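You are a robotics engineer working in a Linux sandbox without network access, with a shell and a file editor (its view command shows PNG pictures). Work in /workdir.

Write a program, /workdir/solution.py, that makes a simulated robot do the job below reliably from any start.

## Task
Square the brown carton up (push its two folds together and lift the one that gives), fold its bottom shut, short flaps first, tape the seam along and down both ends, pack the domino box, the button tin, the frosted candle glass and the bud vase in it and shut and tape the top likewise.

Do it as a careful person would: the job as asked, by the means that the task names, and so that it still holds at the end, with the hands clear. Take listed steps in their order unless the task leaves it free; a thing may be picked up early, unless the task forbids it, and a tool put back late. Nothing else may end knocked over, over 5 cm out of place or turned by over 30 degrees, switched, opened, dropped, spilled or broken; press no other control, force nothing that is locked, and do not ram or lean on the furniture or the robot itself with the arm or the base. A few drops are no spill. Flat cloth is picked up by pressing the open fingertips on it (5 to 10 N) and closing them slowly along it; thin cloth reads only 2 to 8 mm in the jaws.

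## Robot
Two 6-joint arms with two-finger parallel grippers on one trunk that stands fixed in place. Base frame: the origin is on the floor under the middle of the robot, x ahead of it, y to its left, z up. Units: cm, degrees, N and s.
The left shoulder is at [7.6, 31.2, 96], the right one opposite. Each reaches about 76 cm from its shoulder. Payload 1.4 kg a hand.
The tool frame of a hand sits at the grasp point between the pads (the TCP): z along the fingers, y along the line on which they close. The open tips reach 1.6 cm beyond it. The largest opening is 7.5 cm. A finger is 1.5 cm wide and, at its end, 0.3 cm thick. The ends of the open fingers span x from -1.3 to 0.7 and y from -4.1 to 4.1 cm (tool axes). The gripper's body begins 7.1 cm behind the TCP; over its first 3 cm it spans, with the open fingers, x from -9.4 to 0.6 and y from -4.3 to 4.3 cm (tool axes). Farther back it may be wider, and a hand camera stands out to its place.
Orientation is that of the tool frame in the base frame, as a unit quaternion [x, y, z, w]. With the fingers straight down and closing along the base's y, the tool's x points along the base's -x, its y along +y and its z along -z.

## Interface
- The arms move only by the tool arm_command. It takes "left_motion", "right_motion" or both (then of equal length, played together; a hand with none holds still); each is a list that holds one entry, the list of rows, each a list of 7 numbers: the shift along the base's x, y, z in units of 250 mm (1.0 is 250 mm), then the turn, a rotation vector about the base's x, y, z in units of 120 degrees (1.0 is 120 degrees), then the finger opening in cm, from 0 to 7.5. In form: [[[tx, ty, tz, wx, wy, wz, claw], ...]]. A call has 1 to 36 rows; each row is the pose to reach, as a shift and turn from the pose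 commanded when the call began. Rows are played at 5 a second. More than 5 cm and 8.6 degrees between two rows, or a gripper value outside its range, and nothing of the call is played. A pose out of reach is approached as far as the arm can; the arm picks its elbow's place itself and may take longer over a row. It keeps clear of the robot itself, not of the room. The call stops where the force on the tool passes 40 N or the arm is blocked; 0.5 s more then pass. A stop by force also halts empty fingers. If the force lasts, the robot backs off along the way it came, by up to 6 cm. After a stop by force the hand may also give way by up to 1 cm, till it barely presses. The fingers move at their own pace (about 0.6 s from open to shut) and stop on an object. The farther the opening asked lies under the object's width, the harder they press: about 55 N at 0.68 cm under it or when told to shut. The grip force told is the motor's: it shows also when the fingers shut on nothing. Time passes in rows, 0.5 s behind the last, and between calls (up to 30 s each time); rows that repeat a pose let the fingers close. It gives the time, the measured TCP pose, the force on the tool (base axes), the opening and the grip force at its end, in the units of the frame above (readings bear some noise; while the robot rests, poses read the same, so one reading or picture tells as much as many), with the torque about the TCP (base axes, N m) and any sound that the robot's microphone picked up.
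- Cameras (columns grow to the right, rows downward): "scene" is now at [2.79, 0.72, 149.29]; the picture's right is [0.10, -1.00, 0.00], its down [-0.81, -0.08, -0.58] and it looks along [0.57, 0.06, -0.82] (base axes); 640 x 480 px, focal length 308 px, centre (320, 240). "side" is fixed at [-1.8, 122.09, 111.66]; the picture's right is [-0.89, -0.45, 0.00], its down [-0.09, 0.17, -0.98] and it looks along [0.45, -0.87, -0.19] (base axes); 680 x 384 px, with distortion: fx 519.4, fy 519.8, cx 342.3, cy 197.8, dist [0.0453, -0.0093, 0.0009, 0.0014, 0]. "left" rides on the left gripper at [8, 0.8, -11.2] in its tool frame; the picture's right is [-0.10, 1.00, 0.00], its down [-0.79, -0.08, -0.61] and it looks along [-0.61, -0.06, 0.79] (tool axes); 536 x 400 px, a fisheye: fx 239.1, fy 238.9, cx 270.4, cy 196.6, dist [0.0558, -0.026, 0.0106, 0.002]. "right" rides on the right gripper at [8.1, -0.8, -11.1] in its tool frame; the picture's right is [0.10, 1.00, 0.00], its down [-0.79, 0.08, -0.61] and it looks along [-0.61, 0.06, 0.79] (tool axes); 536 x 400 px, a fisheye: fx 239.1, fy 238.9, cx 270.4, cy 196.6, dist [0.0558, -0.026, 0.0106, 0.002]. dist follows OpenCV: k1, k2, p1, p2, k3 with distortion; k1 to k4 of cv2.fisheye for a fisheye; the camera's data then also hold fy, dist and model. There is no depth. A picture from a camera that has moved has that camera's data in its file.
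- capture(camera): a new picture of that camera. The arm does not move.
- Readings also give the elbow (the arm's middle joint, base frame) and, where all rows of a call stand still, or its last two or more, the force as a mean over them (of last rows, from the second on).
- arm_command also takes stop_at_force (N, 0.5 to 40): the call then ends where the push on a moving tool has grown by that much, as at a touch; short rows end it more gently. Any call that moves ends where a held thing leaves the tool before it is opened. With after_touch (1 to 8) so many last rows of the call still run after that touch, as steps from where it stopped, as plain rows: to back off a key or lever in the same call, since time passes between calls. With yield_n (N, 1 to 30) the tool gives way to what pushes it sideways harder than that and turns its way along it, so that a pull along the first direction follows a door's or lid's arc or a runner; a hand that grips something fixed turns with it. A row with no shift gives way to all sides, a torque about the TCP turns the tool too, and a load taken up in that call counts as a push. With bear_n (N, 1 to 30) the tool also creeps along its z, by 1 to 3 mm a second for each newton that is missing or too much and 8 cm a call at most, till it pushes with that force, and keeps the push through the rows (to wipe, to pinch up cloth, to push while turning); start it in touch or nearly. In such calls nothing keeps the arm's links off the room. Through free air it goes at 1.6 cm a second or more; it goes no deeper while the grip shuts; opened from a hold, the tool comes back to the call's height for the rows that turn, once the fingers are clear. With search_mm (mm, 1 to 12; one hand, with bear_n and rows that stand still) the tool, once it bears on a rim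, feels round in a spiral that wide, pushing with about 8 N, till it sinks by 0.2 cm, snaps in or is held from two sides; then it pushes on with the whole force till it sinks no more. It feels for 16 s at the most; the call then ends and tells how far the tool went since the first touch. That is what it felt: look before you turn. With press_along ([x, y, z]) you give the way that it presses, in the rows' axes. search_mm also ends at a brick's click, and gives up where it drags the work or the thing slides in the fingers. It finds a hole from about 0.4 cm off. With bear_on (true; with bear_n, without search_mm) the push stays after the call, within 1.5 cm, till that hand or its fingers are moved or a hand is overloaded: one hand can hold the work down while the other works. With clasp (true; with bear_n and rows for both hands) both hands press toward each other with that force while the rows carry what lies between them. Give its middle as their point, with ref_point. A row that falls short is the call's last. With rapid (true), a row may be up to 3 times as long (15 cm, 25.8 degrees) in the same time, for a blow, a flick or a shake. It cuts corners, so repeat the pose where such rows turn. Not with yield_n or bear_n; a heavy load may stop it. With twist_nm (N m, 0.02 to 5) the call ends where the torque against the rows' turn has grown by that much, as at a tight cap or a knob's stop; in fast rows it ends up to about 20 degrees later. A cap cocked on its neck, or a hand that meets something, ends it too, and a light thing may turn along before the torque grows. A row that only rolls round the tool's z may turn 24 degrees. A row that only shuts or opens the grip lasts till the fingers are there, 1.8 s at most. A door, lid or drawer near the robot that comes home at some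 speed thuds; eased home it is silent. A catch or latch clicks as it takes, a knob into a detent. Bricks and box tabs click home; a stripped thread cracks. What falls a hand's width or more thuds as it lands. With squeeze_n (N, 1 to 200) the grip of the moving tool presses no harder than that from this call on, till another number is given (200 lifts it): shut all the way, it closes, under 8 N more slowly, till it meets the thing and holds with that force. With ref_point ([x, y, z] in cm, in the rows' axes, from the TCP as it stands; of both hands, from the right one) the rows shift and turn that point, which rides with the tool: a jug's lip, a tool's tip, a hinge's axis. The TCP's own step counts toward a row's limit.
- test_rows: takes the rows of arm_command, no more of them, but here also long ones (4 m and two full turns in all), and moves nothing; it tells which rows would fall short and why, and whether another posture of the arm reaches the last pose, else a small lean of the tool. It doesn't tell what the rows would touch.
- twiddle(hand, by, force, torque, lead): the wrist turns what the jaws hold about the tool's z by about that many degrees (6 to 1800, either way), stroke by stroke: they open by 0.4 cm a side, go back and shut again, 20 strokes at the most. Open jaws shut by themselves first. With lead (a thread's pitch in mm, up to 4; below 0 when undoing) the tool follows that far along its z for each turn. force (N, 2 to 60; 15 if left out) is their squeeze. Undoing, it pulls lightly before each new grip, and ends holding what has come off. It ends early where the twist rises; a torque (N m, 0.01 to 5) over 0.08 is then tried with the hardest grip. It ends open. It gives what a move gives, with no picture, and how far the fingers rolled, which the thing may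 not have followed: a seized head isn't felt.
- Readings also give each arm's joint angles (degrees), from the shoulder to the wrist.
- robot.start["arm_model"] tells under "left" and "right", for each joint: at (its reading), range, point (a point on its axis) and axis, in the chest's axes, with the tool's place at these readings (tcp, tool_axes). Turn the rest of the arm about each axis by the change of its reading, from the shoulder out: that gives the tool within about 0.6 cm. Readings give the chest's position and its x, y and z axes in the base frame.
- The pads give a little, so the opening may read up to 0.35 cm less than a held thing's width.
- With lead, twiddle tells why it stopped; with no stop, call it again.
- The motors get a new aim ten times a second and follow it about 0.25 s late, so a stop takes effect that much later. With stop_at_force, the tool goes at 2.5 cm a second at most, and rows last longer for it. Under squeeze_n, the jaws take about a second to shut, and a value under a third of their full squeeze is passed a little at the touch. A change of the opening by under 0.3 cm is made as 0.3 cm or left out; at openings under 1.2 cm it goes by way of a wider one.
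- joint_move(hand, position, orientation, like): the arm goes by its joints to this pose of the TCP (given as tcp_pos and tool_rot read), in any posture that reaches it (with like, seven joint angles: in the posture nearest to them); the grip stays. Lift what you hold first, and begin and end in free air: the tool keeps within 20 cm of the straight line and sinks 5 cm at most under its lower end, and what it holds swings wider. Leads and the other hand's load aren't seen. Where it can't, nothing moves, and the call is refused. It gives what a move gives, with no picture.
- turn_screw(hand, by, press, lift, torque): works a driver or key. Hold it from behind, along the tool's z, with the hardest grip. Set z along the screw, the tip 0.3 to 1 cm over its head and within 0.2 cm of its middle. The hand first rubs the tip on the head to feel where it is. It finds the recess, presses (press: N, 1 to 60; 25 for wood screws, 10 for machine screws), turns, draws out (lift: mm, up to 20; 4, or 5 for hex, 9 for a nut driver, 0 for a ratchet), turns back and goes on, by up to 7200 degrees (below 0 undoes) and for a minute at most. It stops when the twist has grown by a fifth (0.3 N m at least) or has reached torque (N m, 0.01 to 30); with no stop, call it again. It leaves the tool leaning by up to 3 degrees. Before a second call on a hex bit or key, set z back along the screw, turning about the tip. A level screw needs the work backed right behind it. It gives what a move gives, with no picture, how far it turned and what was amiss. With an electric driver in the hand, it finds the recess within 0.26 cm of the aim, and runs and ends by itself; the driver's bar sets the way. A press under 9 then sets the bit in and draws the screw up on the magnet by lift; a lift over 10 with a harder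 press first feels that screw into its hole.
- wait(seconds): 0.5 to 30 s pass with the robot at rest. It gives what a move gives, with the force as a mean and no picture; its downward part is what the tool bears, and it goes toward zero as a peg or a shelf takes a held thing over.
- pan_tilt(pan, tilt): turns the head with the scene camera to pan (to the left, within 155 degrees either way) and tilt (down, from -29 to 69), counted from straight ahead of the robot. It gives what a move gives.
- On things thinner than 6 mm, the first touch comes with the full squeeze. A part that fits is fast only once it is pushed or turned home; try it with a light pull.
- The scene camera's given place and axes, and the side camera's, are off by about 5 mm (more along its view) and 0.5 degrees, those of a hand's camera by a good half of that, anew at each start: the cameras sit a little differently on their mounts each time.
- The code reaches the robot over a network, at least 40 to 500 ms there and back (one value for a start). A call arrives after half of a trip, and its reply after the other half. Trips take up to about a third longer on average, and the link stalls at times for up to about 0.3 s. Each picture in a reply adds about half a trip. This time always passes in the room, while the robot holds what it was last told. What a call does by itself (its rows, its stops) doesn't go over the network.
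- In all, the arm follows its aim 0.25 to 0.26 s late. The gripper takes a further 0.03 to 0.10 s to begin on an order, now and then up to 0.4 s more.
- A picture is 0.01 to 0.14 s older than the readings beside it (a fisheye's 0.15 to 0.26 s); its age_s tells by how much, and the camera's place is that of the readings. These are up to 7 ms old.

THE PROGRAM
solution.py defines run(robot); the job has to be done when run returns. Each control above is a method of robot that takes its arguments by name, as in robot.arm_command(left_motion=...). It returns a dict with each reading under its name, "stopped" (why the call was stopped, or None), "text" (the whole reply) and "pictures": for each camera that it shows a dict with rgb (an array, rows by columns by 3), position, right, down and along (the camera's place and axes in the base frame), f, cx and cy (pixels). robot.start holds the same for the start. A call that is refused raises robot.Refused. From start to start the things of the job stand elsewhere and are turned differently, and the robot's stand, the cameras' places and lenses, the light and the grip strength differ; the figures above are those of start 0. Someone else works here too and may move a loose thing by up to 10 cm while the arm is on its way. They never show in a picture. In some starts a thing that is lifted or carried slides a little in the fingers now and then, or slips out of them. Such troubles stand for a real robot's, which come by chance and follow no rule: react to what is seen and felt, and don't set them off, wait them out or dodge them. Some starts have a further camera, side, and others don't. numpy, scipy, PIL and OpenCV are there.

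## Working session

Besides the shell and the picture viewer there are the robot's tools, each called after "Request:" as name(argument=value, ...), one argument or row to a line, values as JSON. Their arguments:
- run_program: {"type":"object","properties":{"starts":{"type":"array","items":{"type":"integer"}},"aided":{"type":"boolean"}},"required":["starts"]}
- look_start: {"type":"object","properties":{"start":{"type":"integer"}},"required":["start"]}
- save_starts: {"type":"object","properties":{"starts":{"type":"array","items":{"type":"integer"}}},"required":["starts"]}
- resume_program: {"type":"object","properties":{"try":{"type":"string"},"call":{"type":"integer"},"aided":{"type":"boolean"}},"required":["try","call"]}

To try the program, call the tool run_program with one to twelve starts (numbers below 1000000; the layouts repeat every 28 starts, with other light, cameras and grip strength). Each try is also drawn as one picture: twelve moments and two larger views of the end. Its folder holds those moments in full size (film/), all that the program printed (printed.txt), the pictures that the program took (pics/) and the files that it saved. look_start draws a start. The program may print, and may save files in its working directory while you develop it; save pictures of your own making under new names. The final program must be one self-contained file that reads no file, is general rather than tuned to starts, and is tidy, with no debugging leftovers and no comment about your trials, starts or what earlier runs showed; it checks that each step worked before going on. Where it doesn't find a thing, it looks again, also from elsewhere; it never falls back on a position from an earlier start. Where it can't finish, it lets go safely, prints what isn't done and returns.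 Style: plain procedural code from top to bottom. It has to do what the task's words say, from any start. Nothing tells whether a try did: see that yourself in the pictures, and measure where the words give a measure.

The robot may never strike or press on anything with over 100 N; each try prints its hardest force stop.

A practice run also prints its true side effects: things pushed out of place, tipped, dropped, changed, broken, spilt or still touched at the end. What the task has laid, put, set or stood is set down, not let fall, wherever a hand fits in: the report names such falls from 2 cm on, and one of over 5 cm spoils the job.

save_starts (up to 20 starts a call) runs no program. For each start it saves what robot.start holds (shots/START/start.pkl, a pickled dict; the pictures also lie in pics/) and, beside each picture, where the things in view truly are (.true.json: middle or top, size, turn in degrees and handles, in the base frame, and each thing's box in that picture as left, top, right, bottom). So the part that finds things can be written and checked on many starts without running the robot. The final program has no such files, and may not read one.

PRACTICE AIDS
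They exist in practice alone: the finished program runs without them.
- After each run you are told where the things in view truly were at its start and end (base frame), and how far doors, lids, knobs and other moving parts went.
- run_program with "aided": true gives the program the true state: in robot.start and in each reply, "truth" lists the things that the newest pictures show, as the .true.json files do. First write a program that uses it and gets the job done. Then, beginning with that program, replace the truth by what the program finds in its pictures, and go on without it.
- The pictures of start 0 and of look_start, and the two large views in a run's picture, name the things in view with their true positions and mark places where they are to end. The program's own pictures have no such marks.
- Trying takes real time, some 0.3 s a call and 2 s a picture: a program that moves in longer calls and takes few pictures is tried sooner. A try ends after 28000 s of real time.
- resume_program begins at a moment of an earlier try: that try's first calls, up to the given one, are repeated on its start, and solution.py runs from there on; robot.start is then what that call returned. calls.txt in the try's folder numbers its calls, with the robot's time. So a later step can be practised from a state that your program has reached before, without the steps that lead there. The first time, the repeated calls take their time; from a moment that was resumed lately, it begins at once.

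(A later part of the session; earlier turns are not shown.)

```bash
cd /workdir && ls && wc -l src/* && cat src/10_kin.py src/20_motion.py
```

```text
build.py
cross.py
dev
dry.py
dryjob.py
e1.py
e2.py
e3.py
e4.py
e_tmp.py
ed.py
ev.py
fitset.py
flap.py
hv.py
last.sh
lay.py
leaf.pkl
lg
mk.sh
mont.py
ns.py
packed.py
pf.sh
pics
py
q.py
roll.py
runs
rv.py
seeall.py
shots
slide.py
solution.py
src
src_100
src_102
src_105
src_107
src_112
src_113
stages.py
start0
t.py
t1.py
t10.py
t11.py
t12.py
t13.py
t14.py
t1b.py
t1c.py
t2.py
t3.py
t4.py
t5.py
t6.py
t7.py
t8.py
t9.py
tl.py
v
vw.py
zv.py
  179 src/10_kin.py
  151 src/20_motion.py
   41 src/30_world.py
  353 src/32_vision.py
  106 src/35_hands.py
  255 src/40_carton.py
   61 src/42_turn.py
  159 src/45_tape.py
  181 src/50_things.py
  252 src/60_job.py
 1738 total
"""Makes up a flat carton, tapes its bottom, packs four things in it, and shuts and tapes its top.

Lengths are in cm, angles in degrees, forces in N. A pose is (place, axes) or (place, axes, opening).
"""
import itertools

import cv2
import numpy as np
from scipy import ndimage, optimize
from scipy.spatial.transform import Rotation

X, Y, Z = np.eye(3)
TABLE = 74.0
SIDE = {'left': 1.0, 'right': -1.0}
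OTHER = {'left': 'right', 'right': 'left'}
DOWN = np.diag([-1.0, 1.0, -1.0])


class Trouble(Exception):
    """A step did not work."""


# ---------------------------------------------------------------- geometry

def vec(*numbers):
    return np.array(numbers, float)


def unit(v):
    return np.asarray(v, float) / np.linalg.norm(v)


def capped(v, length):
    return v * min(1.0, length / max(np.linalg.norm(v), 1e-6))


def sin(angle):
    return np.sin(np.radians(angle))


def cos(angle):
    return np.cos(np.radians(angle))


def bearing(v):
    return np.degrees(np.arctan2(v[1], v[0]))


def wrap(angle, period=360):
    return (angle + period / 2) % period - period / 2


def turned(v):
    return cv2.Rodrigues(np.radians(v))[0]


def rot(axis, angle):
    return turned(unit(axis) * angle)


def rotvec(R):
    return Rotation.from_matrix(R).as_rotvec(degrees=True)


def frame(z, x):
    """Tool axes with the fingers along z and the camera side as near to x as may be."""
    z = unit(z)
    x = unit(x - z * np.dot(x, z))
    return np.column_stack([x, np.cross(z, x), z])


def leaning(toward, lean):
    """Tool axes with the fingers down, but pointing toward this side by lean; the camera is on the other side."""
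    return frame(toward * sin(lean) - Z * cos(lean), -toward)


# ---------------------------------------------------------------- the arms

LOW = vec(-148, -88, 2, -88, 2, -118)
HIGH = vec(173, 118, 175, 88, 178, 118)
STIFFNESS = vec(80, 80, 80, 10, 10, 10)


def joints_for(hand, p, R):
    """The six joint angles of a pose, and the degrees left to the nearest joint's end (below 0: out of reach)."""
    s = SIDE[hand]
    w = p - 16.63 * R[:, 2] - 4.4 * R[:, 0] - vec(6, 30 * s, 96)
    pan = bearing(w)
    A = rot(Z, -pan) @ R
    pitch = bearing((A[2, 2], A[0, 2])) % 360
    lean = np.degrees(np.arcsin(np.clip(A[1, 2], -1, 1)))
    out, up = np.hypot(w[0], w[1]) - 2 - 7.4 * sin(pitch), w[2] - 7.4 * cos(pitch)
    stretch = (out ** 2 + up ** 2 - 26.4 ** 2 - 25.224 ** 2) / (2 * 26.4 * 25.224)
    bend = np.degrees(np.arccos(np.clip(stretch, -1, 1)))
    shoulder = bearing((up, out)) - bearing((26.4 + 25.224 * cos(bend), 25.224 * sin(bend)))
    elbow = bend + 13.76
    roll = bearing(((rot(Y, pitch) @ rot(X, -lean)).T @ A)[:, 0])
    q = vec(-s * pan, shoulder, elbow, pitch - shoulder - elbow, 90 + s * lean, -s * roll)
    return q, min((q - LOW).min(), (HIGH - q).min(), bend - 10 if stretch < 1 else -10 - 100 * (stretch - 1))


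def chain(hand, q):
    """The tool's place and axes at these joint angles, with a point on each joint's axis and that axis."""
    s = SIDE[hand]
    p, R = vec(6, 30 * s, 96), np.eye(3)
    links = (((0, 0, 0), -s * Z, 0), ((2, 0, 0), Y, 0), ((0, 0, 26.4), Y, 90), ((24.5, 0, 6), Y, 90),
             ((0, 0, -7.4), s * X, 90), ((0, 0, 0), s * Z, 0))
    points, axes = [], []
    for (shift, axis, zero), angle in zip(links, q):
        p = p + R @ shift
        points.append(p)
        axes.append(R @ axis)
        R = R @ turned(axis * (angle - zero))
    return p + R @ vec(-4.4, 0, -16.63), R @ DOWN, np.array(points), np.array(axes)


def room(hand, p, R):
    return joints_for(hand, p, R)[1]


def reachable(hand, p, R, margin=3.0):
    """The tool's axes, turned as little as is needed for the arm to reach p."""
    for _ in range(30):
        if room(hand, p, R) >= margin:
            break
        R = max((rot(axis, d) @ R for axis in (X, Y, Z) for d in (-1.5, 1.5)), key=lambda Q: room(hand, p, Q))
    return R


def bending(hand, q, push, at):
    """How far the soft joints give when a point of the tool pushes with this force."""
    p, R, points, axes = chain(hand, q)
    return np.degrees(np.cross(axes, (p + R @ at - points) / 100) @ push / STIFFNESS)


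def loaded(hand, p, R, push, at=(0, 0, 1.3)):
    """The pose to ask for so that the arm rests at p, R while a point of the tool pushes with this force."""
    q = joints_for(hand, p, R)[0]
    return chain(hand, q + bending(hand, q, push, at))[:2]


def tips_at(hand, tip, R, opening, push=(0, 0, 0)):
    """The pose that puts the point between the fingertips at tip, pushing with this force."""
    R = reachable(hand, tip - 1.5 * R[:, 2], R, 5)
    return (*loaded(hand, tip - 1.5 * R[:, 2], R, push), opening)


def hand_balls(hand, p, R, opening):
    """Balls (x, y, z, radius) that fill the fingers, the hand, its camera and the wrist."""
    balls = []
    for z, back, half in ((1.3, -0.7, 0.2), (0.2, -1.8, 0.35), (-1.2, -3.0, 0.55), (-2.8, -4.4, 0.75),
                          (-4.4, -6.0, 0.95), (-6.0, -8.3, 1.15)):
        for x in np.linspace(0.6 - half, back, int(2 - back / 1.3)):
            balls += [(x, s * (opening / 2 + half), z, half) for s in (1, -1)]
    balls += [(x, y, -8.0, 0.95) for x in np.linspace(-8.6, -0.2, 6) for y in np.linspace(-3.5, 3.5, 5)]
    balls += [(-4.4, 0, z, 3.0) for z in (-11, -13, -15, -17.5)] + [(-8.2, 0, -9.6, 1.5)]
    balls += [(x, 0.6 * SIDE[hand], -11.8, 0.6) for x in (0, 1.5, 3, 4.5, 6)] + [(8.4, 0.8 * SIDE[hand], -11.8, 1.9)]
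    balls = np.array(balls)
    balls[:, :3] = p + balls[:, :3] @ R.T
    return balls


def arm_balls(hand, p, R):
    """Balls that fill the wrist motor and the two long links."""
    _, _, points, axes = chain(hand, joints_for(hand, p, R)[0])
    balls = [(*(points[4] + SIDE[hand] * d * axes[4]), 4.0) for d in (0.0, 4.0, 8.0)]
    for a, b in ((3, 2), (2, 1)):
        balls += [(*(points[a] + f * (points[b] - points[a])), 4.5) for f in np.linspace(0, 1, 7)]
    return np.array(balls)


def gap_to_block(balls, middle, axes, half):
    """The least distance from the balls to a block (below 0 inside it)."""
    d = np.abs((balls[:, :3] - middle) @ axes) - half
    return (np.linalg.norm(np.maximum(d, 0), axis=1) + np.minimum(d.max(1), 0) - balls[:, 3]).min()


def gap_to_trunk(balls):
    return (np.maximum(balls[:, 0] - 16.5, balls[:, 2] - 91.5) - balls[:, 3]).min()


# ---------------------------------------------------------------- moving

LINK = {}       # the robot and its last reply
AIM = {}        # for each hand: the pose that is wanted
SENT = {}       # the pose that was commanded for it
HEADING = {}    # the way that each joint last went, from -1 to 1
LOAD = {}       # the weight in the hand, and its place in the tool's axes
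TAKEN = {}      # the pose at which the hand took that weight up
EMPTY = (0.0, np.zeros(3))


def begin(robot):
    LINK.update(robot=robot, reply=robot.start)
    for hand in SIDE:
        AIM[hand] = (*pose(hand), float(np.clip(opening(hand), 0, 7.5)))
        SENT[hand] = pose(hand)
        HEADING[hand], LOAD[hand] = np.zeros(6), EMPTY


def call(name, **arguments):
    robot = LINK['robot']
    try:
        reply = getattr(robot, name)(**arguments)
    except robot.Refused as refusal:
        raise Trouble(f'the robot refused: {refusal}')
    if 'left_tcp_pos' in reply:
        LINK['reply'] = reply
    return reply


def pose(hand):
    reply = LINK['reply']
    return vec(*reply[hand + '_tcp_pos']), Rotation.from_quat(reply[hand + '_tool_rot']).as_matrix()


def fingertips(hand):
    p, R = pose(hand)
    return p + 1.5 * R[:, 2]


def opening(hand):
    return LINK['reply'][hand + '_gripper_width']


def between(a, b, f):
    return a[0] + f * (b[0] - a[0]), turned(f * rotvec(b[1] @ a[1].T)) @ a[1]


def rows_apart(a, b, shift, turn):
    return max(np.linalg.norm(b[0] - a[0]) / shift, np.linalg.norm(rotvec(b[1] @ a[1].T)) / turn)


def lead(hand, before, after):
    """The command that takes the hand to a pose: each joint is sent ahead by what friction and load keep it back."""
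    q = joints_for(hand, *after[:2])[0]
    way = HEADING[hand] = np.clip(HEADING[hand] + (q - joints_for(hand, *before[:2])[0]) / 0.3, -1, 1)
    reach = np.linalg.norm(after[0][:2] - 10 * after[1][:2, 2] - vec(6, 30 * SIDE[hand]))
    lag = vec(0.25, 0.026 * reach, 0.6 if way[2] > 0 else 0.95, 1.2, 0.75, 0.75)
    q = q + way * lag + bending(hand, q, LOAD[hand][0] * Z, LOAD[hand][1])
    return (*chain(hand, np.clip(q, LOW + 0.5, HIGH - 0.5))[:2], after[2])


def send(hand):
    """Commands a hand's pose outright. Rows count from the commanded pose, and one that falls short shifts it."""
    call('joint_move', hand=hand, position=SENT[hand][0].tolist(), like=LINK['reply'][hand + '_joint angles'],
         orientation=Rotation.from_matrix(SENT[hand][1]).as_quat().tolist())


def halt(hands, stopped):
    """After a call that ended early: makes the poses at which the hands stand their commanded ones, as a stop does."""
    for hand in hands:
        SENT[hand], AIM[hand], HEADING[hand] = pose(hand), (*pose(hand), AIM[hand][2]), np.zeros(6)
    for hand in () if stopped else hands:
        send(hand)


def move(left=None, right=None, speed=20.0, turn=38.0, **how):
    """Takes one or both hands through their poses, in step with each other. Gives the sounds heard meanwhile."""
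    ways = {hand: way if isinstance(way, list) else [way] for hand, way in (('left', left), ('right', right)) if way}
    track = {hand: [] for hand in ways}
    for k in range(max(map(len, ways.values()))):
        start = dict(AIM)
        goal = {hand: way[min(k, len(way) - 1)] for hand, way in ways.items()}
        count = int(max(rows_apart(start[hand], goal[hand], speed / 5, turn / 5) for hand in ways) + 0.999) or 1
        for f in np.arange(1, count + 1) / count:
            step = {}
            for hand in ways:
                p, R = between(start[hand], goal[hand], f)
                before, AIM[hand] = AIM[hand], (p, reachable(hand, p, R), goal[hand][2])
                step[hand] = (track[hand][-1] if track[hand] else SENT[hand], lead(hand, before, AIM[hand]))
            parts = int(max(rows_apart(*pair, 4.9, 8.5) for pair in step.values())) + 1
            for hand, (a, b) in step.items():
                track[hand] += [(*between(a, b, part / parts), b[2]) for part in range(1, parts + 1)]
    sounds = ''
    for first in range(0, len(next(iter(track.values()))), 36):
        rows = {hand + '_motion': [[[*((p - SENT[hand][0]) / 25).tolist(), *(rotvec(R @ SENT[hand][1].T) / 120).tolist(),
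                                     float(g)] for p, R, g in track[hand][first:first + 36]]] for hand in ways}
        reply = call('arm_command', **rows, **how)
        sounds += str(reply.get('heard', ''))
        if reply['stopped'] or 'out of reach' in reply['text']:
            halt(ways, reply['stopped'])
            raise Trouble(reply['stopped'] or 'a pose was out of reach')
        SENT.update({hand: track[hand][first:first + 36][-1][:2] for hand in ways})
    return sounds


def swing(hand, goal):
    """Poses that take the hand to the goal by turning all joints evenly, without sagging on the way."""
    start = AIM[hand]
    q0, q1 = (joints_for(hand, *end[:2])[0] for end in (start, goal))
    count = int(np.abs(q1 - q0).max() / 12) + 1
    way = []
    for f in np.arange(1, count + 1) / count:
        p, R = chain(hand, q0 + f * (q1 - q0))[:2]
        way.append((vec(*p[:2], max(p[2], start[0][2] + f * (goal[0][2] - start[0][2]))), R, goal[2]))
    return way


def grip(hand, width, force=30):
    """Opens or shuts the fingers where they are, and tells how wide they stand."""
    try:
        move(**{hand: [(*AIM[hand][:2], width)] * 2}, squeeze_n=force)
    except Trouble:
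        if abs(opening(hand) - width) > 0.5:
            raise
    return opening(hand)


def rest(*hands):
    """Takes the hands out to the sides, where they hide little."""
    move(**{hand: swing(hand, (vec(30, 42 * SIDE[hand], 106), leaning(X, 20), 7.5)) for hand in hands}, speed=24)
    for hand in hands:
        if rows_apart(pose(hand), AIM[hand], 0.8, 2.2) > 1:
            send(hand)


def shifted(hand, by, width=None):
    p, R, g = AIM[hand]
    return p + by, R, g if width is None else width


def felt(hand, at=(0, 0, 1.3)):
    """The force with which a point of the tool pushes, from how far the joints stand off their aim."""
    p, R = pose(hand)
    q = joints_for(hand, p, R)[0]
    _, _, points, axes = chain(hand, q)
    torque = STIFFNESS * np.radians(joints_for(hand, *AIM[hand][:2])[0] - q)
    trust = vec(1, 1, 1, 4, 6, 6)
    return np.linalg.lstsq(np.cross(axes, (p + R @ at - points) / 100) * trust[:, None], torque * trust, rcond=None)[0]
```

```bash
cd /workdir && cat src/30_world.py src/45_tape.py
```

```text
# ---------------------------------------------------------------- what stands on the table

SIZE = {
    'domino box': (11.0, 5.0, 3.4), 'button tin': (8.5, 5.2, 3.4), 'frosted candle glass': (5.4, 5.4, 6.4),
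    'bud vase': (4.8, 4.8, 7.2), 'tape gun': (30.7, 12.5, 5.8), 'tall shaker': (7.6, 3.9, 9.5),
    'short shaker': (6.0, 3.9, 5.5), 'leaflet': (1.0, 42.0, 29.7),
}
WORLD = {}      # for each thing that has been found: its middle and its turn
EDGES = {}      # the table's near, right and left edge
PACKED = []     # the things that are in the carton
PLACES = {}     # where the carton is to be for each kind of work
CARTON = {}     # how the carton was last seen
GUESSES = []    # how it may have become since

# How the carton's axes (across, along, toward the end being worked on) lie in each of its stances.
LYING = np.column_stack([Z, Y, -X])
STANDING = np.eye(3)
ON_END = np.column_stack([-Y, Z, -X])
FLAT = 88.7     # the shear of the flat carton


def block_of(name, place=None):
    """The middle, axes and half sizes of a block round a thing, where it stands or at another place."""
    (middle, turn), size = place or WORLD[name], vec(*SIZE[name])
    axes = rot(Z, turn) @ rot(Y, 30 * (name == 'leaflet'))
    return vec(*middle[:2], TABLE) + axes[:, 2] * size[2] / 2, axes, size / 2


def side_wall():
    """The room's wall that runs along the table's right edge, as a block."""
    return vec(50, EDGES['right'] - 11.5, 100), np.eye(3), vec(80, 10, 100)


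def is_round(name):
    return SIZE[name][0] == SIZE[name][1]


def inside_table(p):
    return np.min([p[0] - EDGES['near'], p[1] - EDGES['right'], EDGES['left'] - p[1]], axis=0)


# ---------------------------------------------------------------- the tape gun

# Points in the gun's own axes: toward its nose, toward its roll, and up as it lies on the table.
HANDLE = vec(-5.3, -1.72, -0.7)
ROLLER = vec(14.1, -5.1, 0)
# The two holds on the gun: the point that is gripped, and the tool's axes.
CARRYING = (vec(-8.5, -1.72, -0.7), DOWN)
WORKING = (HANDLE, rot(Y, -10) @ DOWN @ rot(Z, 180))


def gun_grasp(place, point, axes):
    B = rot(Z, place[1])
    return vec(*place[0][:2], TABLE + 2.6) + B @ point, B @ axes


def gun_at(mid, A, spot, tilt, ahead=0.0, down=0.0, roller=ROLLER):
    """The pose with the roller at a spot (across, along, up) of the carton, pushing along the seam and down.

    Where the arm would be nearly stretched, the gun is tilted less."""
    for slope in tilt - np.arange(11):
        nose, roll = A @ vec(0, -cos(slope), -sin(slope)), A @ vec(0, -sin(slope), cos(slope))
        B = np.column_stack([nose, roll, np.cross(nose, roll)])
        p, R = mid + A @ spot + B @ (HANDLE - roller), B @ WORKING[1]
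        if joints_for('right', p, R)[0][2] > 48:
            break
    return (*loaded('right', p, R, ahead * A[:, 1] - down * Z, WORKING[1].T @ (roller - HANDLE)), 0)


def on_gun(points):
    """Where the arm's readings put these points of the gun in the hand."""
    p, R = pose('right')
    return p + (points - HANDLE) @ WORKING[1] @ R.T


def roller_astray(pic, A):
    """How far from where the arm's readings put it a picture shows the band of yellow tape under the roller."""
    band = on_gun(ROLLER + rounded((0.3, -2.4), (0.3, 2.4), middle=(0.85, -0.7)))
    view = zoomed(pic, band, 5, 220)
    yellow = np.clip(-6 * view['tints'][..., 1] - 2, -1, 1)

    def worth(off):
        inside = paint(view, [band + A @ vec(*off, 0)]) > 0
        return yellow[inside].sum() / max(inside.sum(), 1) - spill(yellow, inside) - 0.003 * np.linalg.norm(off) ** 3
    starts = itertools.product((-2, 0, 2), range(-3, 4))
    off, shows = max((climb(worth, start, vec(0.8, 0.8)) for start in starts), key=lambda found: found[1])
    print('roller', off, shows * 10)
    return vec(*off, 0) * (shows > 0.1)


def tape_missing(mid, A):
    """How many cm of the seam and of the near end show no tape."""
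    pic = picture('scene')
    line = [(0, along, 5.6) for along in np.arange(-10.5, 10.6, 0.5)] + [(0, 11.4, up) for up in np.arange(2, 4.6, 0.5)]
    pixels = project(pic, mid + (np.array(line)[:, None] + np.arange(-1.0, 1.1, 0.5)[:, None] * X) @ A.T).astype(np.float32)
    tape = cv2.remap(likeness(pic['tints'], 'orange').astype(np.float32), pixels[..., 0], pixels[..., 1], cv2.INTER_LINEAR)
    print('tape', ''.join('%d' % np.clip(5 * (v + 1), 0, 9) for v in tape.mean(1)))
    return 0.5 * (tape.mean(1) < 0.3).sum()


def tape(mid, A, strokes):
    """Holds the flaps shut and runs the gun up the far end, along the seam and down the near end.

    The stroke is added to strokes once the far end is taped. Before each edge the push is taken off, or the soft
    arm would fling the roller over it."""
    roller = ROLLER.copy()  # where the roller truly is in the gun's axes, as far as that has been seen and felt
    trim = np.zeros(3)      # how much farther the arm has to be sent to get it to a spot
    sounds = []

    def go(along, up, tilt, ahead=0.0, down=0.0, free=(0, 0)):
        spot, droop = vec(0, along, up), 3 * (roller - ROLLER)[1]
        sounds.append(move(right=gun_at(mid, A, spot + trim, tilt + droop, ahead, down, roller), speed=5, turn=20))
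        at = A.T @ (on_gun(roller) - mid)
        trim[:] = np.clip(trim + np.clip(spot - at, -2, 2) * vec(0.4, *free), -2.5, 2.5)
        roll_log((along, up, tilt, ahead, down), at, trim, sounds[-1] + ' ' + str(roller - ROLLER))
        if abs(at[0]) > 3 or (down > 3 and (at[2] < 4 or at[1] < along - 2.5)):
            raise Trouble('the roller has left the seam')
        return at

    def truly_off(by):
        roller[:] += WORKING[1] @ pose('right')[1].T @ A @ by

    def astride_seam(along, up, down, width, lean, ahead=0.0):
        return tips_at('left', mid + A @ vec(0, along, up), leaning(-A @ rot(Z, -24) @ Y, lean), width, ahead * A[:, 1] - down * Z)

    def beside_seam(across, up, down, lean, ahead=0.0):
        return tips_at('left', mid + A @ vec(across, -2, up), leaning(-A[:, 0], lean), 6, ahead * A[:, 1] - down * Z)

    # Shut the flaps, and see where the carton and the roller have got to.
    move(left=swing('left', astride_seam(5.5, 16, 0, 7.5, 34)))
    move(left=[astride_seam(5.5, *step) for step in ((9.5, 0, 7.5, 34), (7.5, 10, 7.5, 34), (6, 16, 6, 34), (6, 18, 5.5, 34, -1.5))], speed=6); angles()
    move(right=swing('right', gun_at(mid, A, vec(-14, -12, 12), 72)), speed=12, turn=30)
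    move(right=gun_at(mid, A, vec(-8.5, -12, 9), 77), speed=5)
    call('wait', seconds=1)
    pic = picture('scene')
    _, shows, numbers = fit_carton(pic, vec(*carton_numbers()[:4], 90, 90, 90, 90))
    print('held', shows * 10, numbers, numbers[:3] - carton_numbers()[:3])
    if shows < 0.5 or numbers[4:6].min() < 75:
        raise Trouble('the flaps do not lie shut')
    expect(mid=numbers[:2], turn=numbers[2], flaps=[90, 90, 90, 90])
    mid, A = vec(*numbers[:2], mid[2]), rot(Z, numbers[2]); mark('aim')
    truly_off(roller_astray(pic, A) - (0.25, -0.5, 1.0)[len(strokes) % 3] * X)

    # The far end. Fresh tape is heard to rip off the roll; if it is not, the roller is too far to one side.
    go(-15, 8, 78)
    for dodge in (0, 1.1, -2.2):
        truly_off(dodge * X)
        go(-14.5, 0.4, 84)
        go(-14.5, -0.8, 84, free=(0, 0.6))
        sounds.clear()
        at, up = go(-12.6, -0.8, 84, 7), -0.8
        while at[2] < 3.5 and up < 8:
            up += 1.2 if at[2] < 1.5 else 0.7
            at = go(-12.6, up, 84, 7)
        if 'rip' in ''.join(sounds):
            break
        go(-13.5, up, 84)
    else:
        raise Trouble('the tape does not stick to the far end')
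    strokes.append(mid)
    up = min(up, at[2] + 0.5)
    at = go(-12.6, up, 83, 1.5)
    truly_off(np.clip(-12.3 - at[1], -1.5, 1) * (at[1] < -10.6) * Y)
    while at[2] < 5.8 and up < 12:
        up += 0.8
        at = go(-12.6, up, 83, 1.5)

    # The seam. Halfway, the left hand makes way for the gun.
    for _ in range(6):
        if go(-9.6, 6.9, 80, 0, 0.5, (0.5, 0))[1] > -10.3:
            break
    for along, tilt, down in ((-10.2, 77, 4), (-10.0, 75, 8), (-7.5, 73, 9)):
        go(along, 6.7, tilt, 0, down, (0.6, 0))
    move(left=astride_seam(6, 6, 14, 5.5, 47), speed=6, turn=20)
    at = go(-3, 6.7, 72, 0, 9, (0.6, 0))
    truly_off(vec(-0.15, 0, 6.5 - at[2])); mark('half')
    move(left=[astride_seam(7, 6, 0, 5.5, 47), astride_seam(8, 8.5, 0, 5.5, 47)], speed=8); angles()
    move(left=[shifted('left', 12 * A[:, 0], 6), beside_seam(13, 10, 0, 47)])
    move(left=[beside_seam(*step, 47) for step in ((6, 8, 0), (5.7, 6, 0), (5.7, 6, 17))], speed=6); angles()
    for along, tilt, down in ((3, 55, 9), (7, 46, 9), (10.2, 41, 8)):
        truly_off((6.5 - go(along, 6.7, tilt, 0, down, (0.6, 0))[2]) * Z)

    # The near end, with the left hand back by the seam, and a tilt that brings the blade to the tape.
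    move(left=[beside_seam(*step) for step in ((5.7, 6, 0, 47), (5.7, 8, 0, 47), (2, 8, 0, 34), (2, 6, 0, 34), (2, 6, 20, 34),
                                               (2, 6, 20, 34, 2.5))], speed=8); angles()
    go(11.0, 6.7, 40, 0, 3)
    truly_off(0.55 * X)
    for along, up in ((14.2, 6.9), (14.2, 3.8), (13.4, 3.4)):
        go(along, up, 38, free=(0.6, 0.6 * (up < 5)))
    for up, push in ((3.3, 3), (3.3, 7), (1.5, 7), (0.2, 7), (0.2, 7), (0.2, 7)):
        if go(12.6, up, 38 if up > 3 else 41, -push, 0, (0, 0.6))[2] < 0.7:
            break
    for tilt, push in ((46, 6), (51, 4.5), (55, 3)):
        if 'snap' not in ''.join(sounds).split('rip')[-1]:
            go(12.6, 0.3, tilt, -push)
    move(right=gun_at(mid, A, vec(0, 16, 2), 50, roller=roller), speed=5)
    move(right=[gun_at(mid, A, vec(0, 17, 13), 55), gun_at(mid, A, vec(-15, 9, 14), 48)], speed=12)
    move(left=[beside_seam(*step) for step in ((2, 6, 20, 34), (2, 6, 0, 34), (9, 15, 0, 47))], speed=8); angles()
```

```bash
cd /workdir && cat src/40_carton.py src/42_turn.py
```

```text
# ---------------------------------------------------------------- making up the carton

def drag(middle, to, spin):
    """Presses on the flat carton with both hands and slides it over the table. A hand that trails pulls harder."""
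    def spot(hand, f):
        return middle + f * (to - middle) + rot(Z, (f - 0.5) * spin) @ Y * 10 * SIDE[hand] + Z

    def hand_at(hand, f, up=0.0, push=0 * Z):
        outward = spot(hand, f) - vec(6, 30 * SIDE[hand], TABLE + 1)
        return tips_at(hand, spot(hand, f) + up * Z, leaning(unit(outward), 8), 0, push)
    move(**{hand: swing(hand, hand_at(hand, 0, 16)) for hand in SIDE})
    move(**{hand: hand_at(hand, 0, 2.5) for hand in SIDE})
    move(**{hand: hand_at(hand, 0, 0, -6 * Z) for hand in SIDE}, speed=4)
    landed = {hand: fingertips(hand) - spot(hand, 0) for hand in SIDE}
    pull = {hand: capped(spot(hand, 1) - spot(hand, 0), 3) for hand in SIDE}
    for f in (0.25, 0.5, 0.75, 1, 1, 1):
        move(**{hand: hand_at(hand, f, 0, pull[hand] - 6.5 * Z) for hand in SIDE}, speed=7)
        for hand in SIDE:
            pull[hand] = capped(pull[hand] + vec(0.9, 0.9, 0) * (spot(hand, f) + landed[hand] - fingertips(hand)), 6)
    move(**{hand: [hand_at(hand, 1, 0, -4 * Z), hand_at(hand, 1, 2), hand_at(hand, 1, 16)] for hand in SIDE}, speed=15)


def square_up(middle, A, widths):
    """Pushes the two folds together and lifts the right one, which gives.

    The lower finger of each hand rests on the table, so the opening sets the height at which the upper one meets
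    its fold."""
    along = A[:, 1]
    R = {hand: A @ rot(X, -28 * SIDE[hand]) @ DOWN for hand in SIDE}
    width = dict(zip(SIDE, widths))

    def before(hand, up):
        return tips_at(hand, middle + SIDE[hand] * (20.5 + 0.44 * width[hand]) * along + up * Z, R[hand], width[hand])

    def pushing(hand, p, push):
        return (*loaded(hand, p, R[hand], push), width[hand])

    def arc(angle):
        return right + 15 * (along * (1 - cos(angle)) + Z * sin(angle))

    def squeeze(*steps):
        move(left=[pushing('left', left, -force * along - 5 * Z) for angle, force in steps],
             right=[pushing('right', arc(angle), force * unit(left - arc(angle))) for angle, force in steps], speed=7)
        angles()
    move(**{hand: swing(hand, before(hand, 17)) for hand in SIDE})
    move(**{hand: before(hand, 2.4) for hand in SIDE})
    move(**{hand: before(hand, -0.4) for hand in SIDE}, speed=3)
    left, right = (pose(hand)[0] for hand in SIDE)
    move(left=pushing('left', left, -along - 5 * Z),
         right=[pushing('right', right + far * along, 2.5 * along - 3 * Z) for far in (0, 4.2)], speed=4)
    left, right = (vec(*pose(hand)[0][:2], p[2]) for hand, p in zip(SIDE, (left, right)))
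    squeeze((0, 12), (3, 22), (10, 22), (16, 16), (24, 13))
    squeeze((32, 11), (44, 9), (56, 7), (70, 6), (84, 5))
    squeeze((70, 2), (55, 1), (42, 0))
    move(right=[shifted('right', 4 * Z - 3 * along), shifted('right', 9 * Z - 4 * along)],
         left=[before('left', 2), before('left', 17)], speed=12)


def pinch(hand, force):
    """Shuts the fingers on one layer of card."""
    width = grip(hand, 0, force); angles()
    if not 0.12 < width < 0.55:
        raise Trouble('a flap was missed')


def flap_grip(root, A, slope, lean=54):
    """The right hand's pose on the flap that points to the robot from root and rises by slope."""
    d = A @ rot(Y, slope) @ X
    return root - 5.0 * d, frame(d * cos(lean) + A[:, 1] * sin(lean), d)


def stand_up(root, A, end):
    """Pinches the upper bottom flap of the lying carton and stands it bottom up. The hand keeps its hold.

    The wrist cannot come level with the flap, so the hand rises while it shuts and the carton tilts into its grip."""
    B, R = A @ rot(Y, 42), flap_grip(root, A, 42)[1]

    def under(ahead, up, width):
        return root + A @ vec(ahead - 7.5, 0, up) + B @ vec(2.8, 0, width / 2), R, width
    move(right=swing('right', under(-6, 9, 7.5)))
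    move(right=[under(-5.5, 0.7, 7.5), under(0.3, 0.3, 7.5), under(0.3, 0.5, 4.4)], speed=7); angles()
    move(right=[under(1.5, 3.5, 3.2), under(2.7, 6.5, 2.2), under(4, 9.5, 0), under(5, 12.5, 0)], speed=8, squeeze_n=200); angles()
    pinch('right', 200)
    move(right=[(*flap_grip(vec(*root[:2], TABLE + 22), A, 65), 0), (*flap_grip(end + vec(-5, 0, 5), np.eye(3), 90), 0),
                (*flap_grip(end + vec(-1, 0, 3), np.eye(3), 95), 0)], speed=8, turn=30); angles()
    move(right=[(*flap_grip(end + by, np.eye(3), slope), 0) for by, slope in ((vec(-1, 0, 1), 97), (-0.3 * Z, 95))], speed=4); angles()


# ---------------------------------------------------------------- folding flaps

def hinge(mid, A, side):
    """The middle of an upper flap's crease, and the way out from it."""
    return mid + A @ (side * vec(7.67, 11.17, 0)) + Z * (5.1 if side[0] else 4.7), A @ side


def astride(hand, root, out, toward, lean, width, up=5.0, roll=0.0, push=(0, 0, 0)):
    """The pose with a finger on either side of a standing flap, rolled inward about its crease."""
    Q = rot(np.cross(out, Z), roll)
    return tips_at(hand, root + up * Q[:, 2], Q @ leaning(toward, lean), width, push)


def facing(hand, root, out, inward, up, lean, sideways=0.0, down=0.0, width=4.0):
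    """The pose of a hand that comes from outside a wall, with its fingertips so far inward and up from the crease."""
    return tips_at(hand, root - inward * out + up * Z, leaning(-out, lean), width, -sideways * out - down * Z)


def on_flap(hand, root, out, angle, lean, force, width=4.0):
    """The pose with the fingertips on a flap that is folded in by angle, pushing square to it."""
    c, s, slope = cos(angle), sin(angle), max(angle, 24)
    return facing(hand, root, out, 5.7 * s - 0.5 * c, 5.7 * c + 0.5 * s, lean, force * cos(slope), force * sin(slope), width)


def push_flap(hand, root, out, angle, goal, leans, backing):
    """Pushes a flap on from an angle to the goal: harder where it holds back, farther out where the fingertips slip.

    The hand's lean goes from the first of the leans to the second; backing gives the other hand's pose for a force
    and its slope. Gives the force that was needed at the end."""
    force, slip = 3.0, 0.0
    for _ in range(24):
        ahead = angle + 12
        aim = root + slip * (Z * cos(angle) - out * sin(angle))
        move(**{hand: on_flap(hand, aim, out, ahead, np.interp(ahead, (42, 80), leans), force),
                OTHER[hand]: backing(force, max(ahead, 24))}, speed=6); angles()
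        tip = fingertips(hand) - root
        angle, lever = bearing((tip[2], -tip @ out)) + 5, np.hypot(tip[2], tip @ out)
        force, slip = max(2.0, force + 0.13 * (ahead - angle)), np.clip(slip + 0.5 * (5.4 - lever), 0, 2)
        print('    push', angle, force, lever, slip)
        if force > 15 or lever < 2.5:
            break
        if angle > goal:
            return force
    raise Trouble('a flap is stuck')


def take_far_flap(root, A, end):
    """Pinches the far flap of the carton that stands bottom up, and slides it into place. The hand keeps its hold."""
    p, R = flap_grip(root, A, 90)
    ajar = p + 1.5 * A[:, 0]
    move(right=swing('right', (ajar + 8 * Z, R, 7.5)))
    move(right=[(ajar, R, 7.5), (p, R, 3)], speed=7)
    pinch('right', 200)
    move(right=(*flap_grip(end, np.eye(3), 95), 0), speed=6, turn=25)


def bend_walls(mid, shear):
    """With the right hand still on the far flap: takes the near one, and bends the walls over so that they stay open.

    The left hand goes in at the flap's middle, where the tube is wide, and opens it as it slides toward the corner."""
    def holds(shear, force=0.0, width=0.0, along=6.0, lean=42, up=4.5):
        across, push = 7.67 * rot(Z, shear) @ X, force * rot(Z, shear) @ Y
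        return dict(left=astride('left', mid - across + vec(0, along, 5.1), -X, -Y, lean, width, up, push=-push),
                    right=(*loaded('right', *flap_grip(mid + across + 4.9 * Z, np.eye(3), 96), push), 0))

    def go(*steps, **how):
        move(**{hand: [holds(*step)[hand] for step in steps] for hand in SIDE}, **how); angles()
    move(left=swing('left', holds(shear, 0, 7.5, -0.5, 25, 11)['left']))
    go((shear, 0, 7.5, -0.5, 25), speed=8)
    go((max(shear, -48), 0, 2.6, 0, 25), (-32, 0, 1.6, 4, 36), (-28, 0, 1.6), speed=6)
    pinch('left', 200)
    go((-25, 2), (-10, 3), (10, 4), (28, 5), (45, 5), speed=5)
    go((30, 2), (15, 0), (0, 0), speed=5)
    grip('left', 5)
    move(left=holds(0, 0, 5, up=12)['left'], speed=10); angles()


def fold_first(mid, angle):
    """With the right hand still on the far flap: sets the walls square, and folds the left flap, which keeps them so.

    A flap that still stands is first rolled in between the long ones in a pinch. Then it is pushed near the held
    corner. If it jams, the right hand rocks the tube to and fro through its square shape."""
    sway = itertools.cycle((-1, 1))

    def anchor(slope, push=0.0):
        return (*loaded('right', *flap_grip(mid + vec(7.67, 0, 4.9), np.eye(3), slope), push * vec(-0.4, 0.5, 0)), 0)
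    root, out = hinge(mid, np.eye(3), Y)
    if angle < 16:
        flap = ('left', root + 2.8 * X, out, X, 50)
        ajar = ('left', root + 2.8 * X + (1 - 3.75 * sin(angle)) * out, out, X, 50, 7.5)
        move(left=swing('left', astride(*ajar, up=12)), right=anchor(99))
        move(left=astride(*ajar), speed=10)
        move(left=[astride(*flap, 4), astride(*flap, 2)], speed=4)
        pinch('left', 40)
        for roll in (16, 26, 35, 43):
            move(left=astride(*flap, 0, roll=roll), speed=6, turn=25); angles()
            if np.linalg.norm(rotvec(pose('left')[1] @ AIM['left'][1].T)) > 4.5:
                break
        move(left=[astride(*flap, width, up, 0.45 * roll) for width, up in ((0, 5), (4, 5), (4, 12))], speed=8); angles()
    corner = root + 2.8 * X
    move(left=swing('left', facing('left', corner, out, -1, 11, 42)) + [facing('left', corner, out, -1, 5.8, 42)], right=anchor(97))
    push_flap('left', corner, out, 8, 72, (43, 43), lambda force, _: anchor(97, force * next(sway) if force > 4.5 else 0))
    move(left=[on_flap('left', corner, out, 35, 42, 0), facing('left', corner, out, 1, 10, 40)], right=anchor(97), speed=10); angles()
    crease_down(mid - 2 * X, np.eye(3), left=135)
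    grip('right', 4)
    move(right=shifted('right', vec(0, -5, 6)), speed=12)


def fold(hand, mid, A, side, lean=42):
    """Pushes a flap over with one hand while the other, at this lean, backs the opposite wall.

    Till the crease has given, the hand is kept upright, so that its sloping side bears on the flap's rim."""
    other, (root, out), wall = OTHER[hand], hinge(mid, A, side), hinge(mid, A, -side)

    def backing(force, slope=0.0):
        return facing(other, *wall, -0.5, -1.2, lean, force * cos(slope), width=6)
    above, beside = facing(other, *wall, -4.5, 11, lean, width=6), facing(other, *wall, -3, -1.2, lean, width=6)
    move(**{hand: swing(hand, facing(hand, root, out, -6, 11, 25)), other: swing(other, above)})
    move(**{hand: facing(hand, root, out, -5.5, 5.6, 16), other: beside})
    move(**{hand: on_flap(hand, root, out, -20, 11, 0), other: backing(0.5)}, speed=6)
    force = push_flap(hand, root, out, -20, 68, (10, 37), backing)
    move(**{hand: on_flap(hand, root - 0.4 * out, out, 92, 38, max(8, force + 2.5)), other: backing(0.5)}, speed=6); angles()
    move(**{hand: [on_flap(hand, root, out, 50, 45, 0), facing(hand, root, out, -2, 11, 45)], other: [beside, above]}, speed=12)
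    angles()


def crease_down(mid, A, **depths):
    """Each of the named hands bends the half folded short flap on its side so far down; bent far, it stays level."""
    flaps = {hand: (hand, *hinge(mid, A, SIDE[hand] * Y)) for hand in depths}
    down = ((35, 42, 0), (60, 40, 1), (80, 38, 3), (97, 36, 4), (115, 32, 4), (135, 26, 4))
    move(**{hand: swing(hand, facing(*flaps[hand], 1, 10, 40)) for hand in depths})
    move(**{hand: [on_flap(*flaps[hand], *step) for step in down if step[0] <= depths[hand]] for hand in depths}, speed=6); angles()
    for hand in depths:
        if depths[hand] > 135:
            move(**{hand: [on_flap(*flaps[hand], *step) for step in ((152, 15, 4), (depths[hand], 9, 4))]}, speed=6); angles()
            move(**{hand: [on_flap(*flaps[hand], *step) for step in ((152, 15, 1), (130, 27, 1))]}, speed=10)
    move(**{hand: [on_flap(*flaps[hand], *step, 0) for step in ((min(depths[hand] * 0.8, 110), 32), (75, 36), (40, 40))]
            + [facing(*flaps[hand], -4, 12, 40)] for hand in depths}, speed=12); angles()


def turn_carton(mid, A, to, B):
    """Pinches the near long flap with the left hand, and slides and turns the carton over the table."""
    def on_way(f, width, up=5.0):
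        Q = turned(f * rotvec(B @ A.T)) @ A
        root, out = hinge(mid + f * (to - mid), Q, -X)
        return astride('left', root + 4 * Q[:, 1], out, -Q[:, 1], 42, width, up)
    move(left=swing('left', on_way(0, 7, 11)))
    move(left=on_way(0, 7, 4), speed=8)
    pinch('left', 40)
    move(left=[on_way(f, 0, 4.2) for f in (0.25, 0.5, 0.75, 1)], speed=8, turn=25); angles()
    grip('left', 5); angles()
    move(left=on_way(1, 5, 12), speed=10)


def catch_short(mid, A):
    """Keeps the left flap down with one hand, and rolls the far flap in over it with the other."""
    short, (root, out) = ('left', *hinge(mid, A, Y)), hinge(mid, A, X)
    flap = ('right', root - 7.5 * A[:, 1], out, A[:, 1], 62)
    move(left=swing('left', facing(*short, 1, 10, 45)), right=swing('right', astride(*flap, 7, 11)))
    move(left=[on_flap(*short, *step) for step in ((45, 48, 0), (75, 46, 1), (88, 45, 2))], right=astride(*flap, 7, 4.5), speed=7); angles()
    pinch('right', 200)
    for roll in (20, 40, 55, 64):
        move(right=astride(*flap, 0, 4.5, roll, push=-3 * Z - 2 * out), speed=6, turn=25); angles()
    move(right=[astride(*flap, 0, 4.5, 36), astride(*flap, 3, 4.5, 34), astride(*flap, 3, 12, 25)], speed=8); angles()
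    move(left=[on_flap(*short, 60, 45, 0), facing(*short, -3, 11, 45)], speed=10); angles()


# ---------------------------------------------------------------- turning the carton over

def on_corner(hand, at, Q, pitch, gap, push):
    """The pose with the outer pad on a long wall, so far from the point at; the other finger is before the end wall."""
    s = SIDE[hand]
    B = Q @ rot(Y, pitch) @ rot(Z, -42 * s)
    R = frame(B[:, 0], -B[:, 2])
    tip = at + s * gap * Q[:, 1]
    p = tip - 1.6 * B[:, 0] - 3.0 * s * B[:, 1]
    return (*loaded(hand, p, R, push * (0.1 * Z - s * Q[:, 1]), R.T @ (tip - p)), 6.0)


def steer(mid, A, to, B):
    """Takes the long walls of the folded carton between the hands' outer pads, and slides and turns it over the table."""
    def at(hand, f, up, gap, push):
        Q = turned(f * rotvec(B @ A.T)) @ A @ rot(Z, -90)
        return on_corner(hand, mid + f * (to - mid) + up * Z, Q, 70, gap, push)

    def go(*steps, **how):
        move(**{hand: [at(hand, *step) for step in steps] for hand in SIDE}, **how); body()
    move(**{hand: swing(hand, at(hand, 0, 15, 11, 0)) + [at(hand, 0, 7, 10.5, 0)] for hand in SIDE})
    go((0, 3.2, 10, 0), (0, 3.2, 7.9, 0), (0, 3.2, 7.9, 4), speed=5)
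    go(*[(f, 3.2, 7.9, 4) for f in (0.25, 0.5, 0.75, 1, 1)], speed=6, turn=20)
    go((1, 3.2, 7.9, 0), (1, 3.6, 10, 0), (1, 15, 11, 0), speed=10)


def tip_over(mid, A, to):
    """Lifts the near end of the bottom-up carton between both hands, and stands the carton on its far end."""
    Q = A @ rot(Z, -90)
    ahead = Q[:, 0]

    def go(*steps, **how):
        move(**{hand: [on_corner(hand, at, Q, *step) for at, *step in steps] for hand in SIDE}, **how)
    start, end = mid - 7.3 * ahead + 0.5 * Z, vec(*to[:2], TABLE + 18.7)
    move(**{hand: swing(hand, on_corner(hand, start - 3 * ahead + 12 * Z, Q, 45, 11, 0)) for hand in SIDE})
    go((start - 2.5 * ahead + 4 * Z, 25, 10, 0), speed=10)
    go((start - 2.3 * ahead + 0.5 * Z, 16, 9.7, 0), speed=6)
    go(*[(start + 0.5 * ahead, 14, gap, push) for gap, push in ((9, 0), (7.9, 0), (7.9, 4))], speed=4); body()
    for f, up in ((0.1, 4), (0.3, 7), (0.5, 8), (0.75, 6), (1, 2.5)):
        go((start + f * (end - start) + up * Z, 14 + 76 * f, 7.9, 4.5), speed=8, turn=25); body()
    go((end - 0.5 * Z, 90, 7.9, 4), speed=4); body()
    go((end, 90, 7.9, 0), (end + Z, 90, 10, 0), (end + 9 * Z, 70, 14, 0), speed=6); body()


def set_upright(root, A, to):
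    """Pinches the upper short flap of the carton that stands on its end, and sets the carton on its bottom."""
    p, R = flap_grip(root, A, 8, 35)
    back = p - 7 * R[:, 2]
    move(right=swing('right', (back + 6 * Z, R, 7.5)))
    move(right=[(back + 0.5 * Z, R, 7.5), (p + 0.5 * Z, R, 7.5)], speed=8); body()
    pinch('right', 30); body()
    B, half = rot(Z, -90), rot(Z, (bearing(A[:, 0]) - 90) / 2)
    end = vec(*to[:2], TABLE + 10.05) + 11.17 * B[:, 0]
    steps = ((root + 5 * Z, A, 20), ((root + end) / 2 + 10 * Z, half, 60), (end + 6 * Z, B, 95))
    for step in steps:
        move(right=(*flap_grip(*step, 35), 0), speed=8, turn=30); body()
    move(right=(*flap_grip(end - 0.4 * Z, B, 92, 35), 0), speed=4); body()
    grip('right', 4)
    move(right=shifted('right', 8 * Z), speed=10); body()
```

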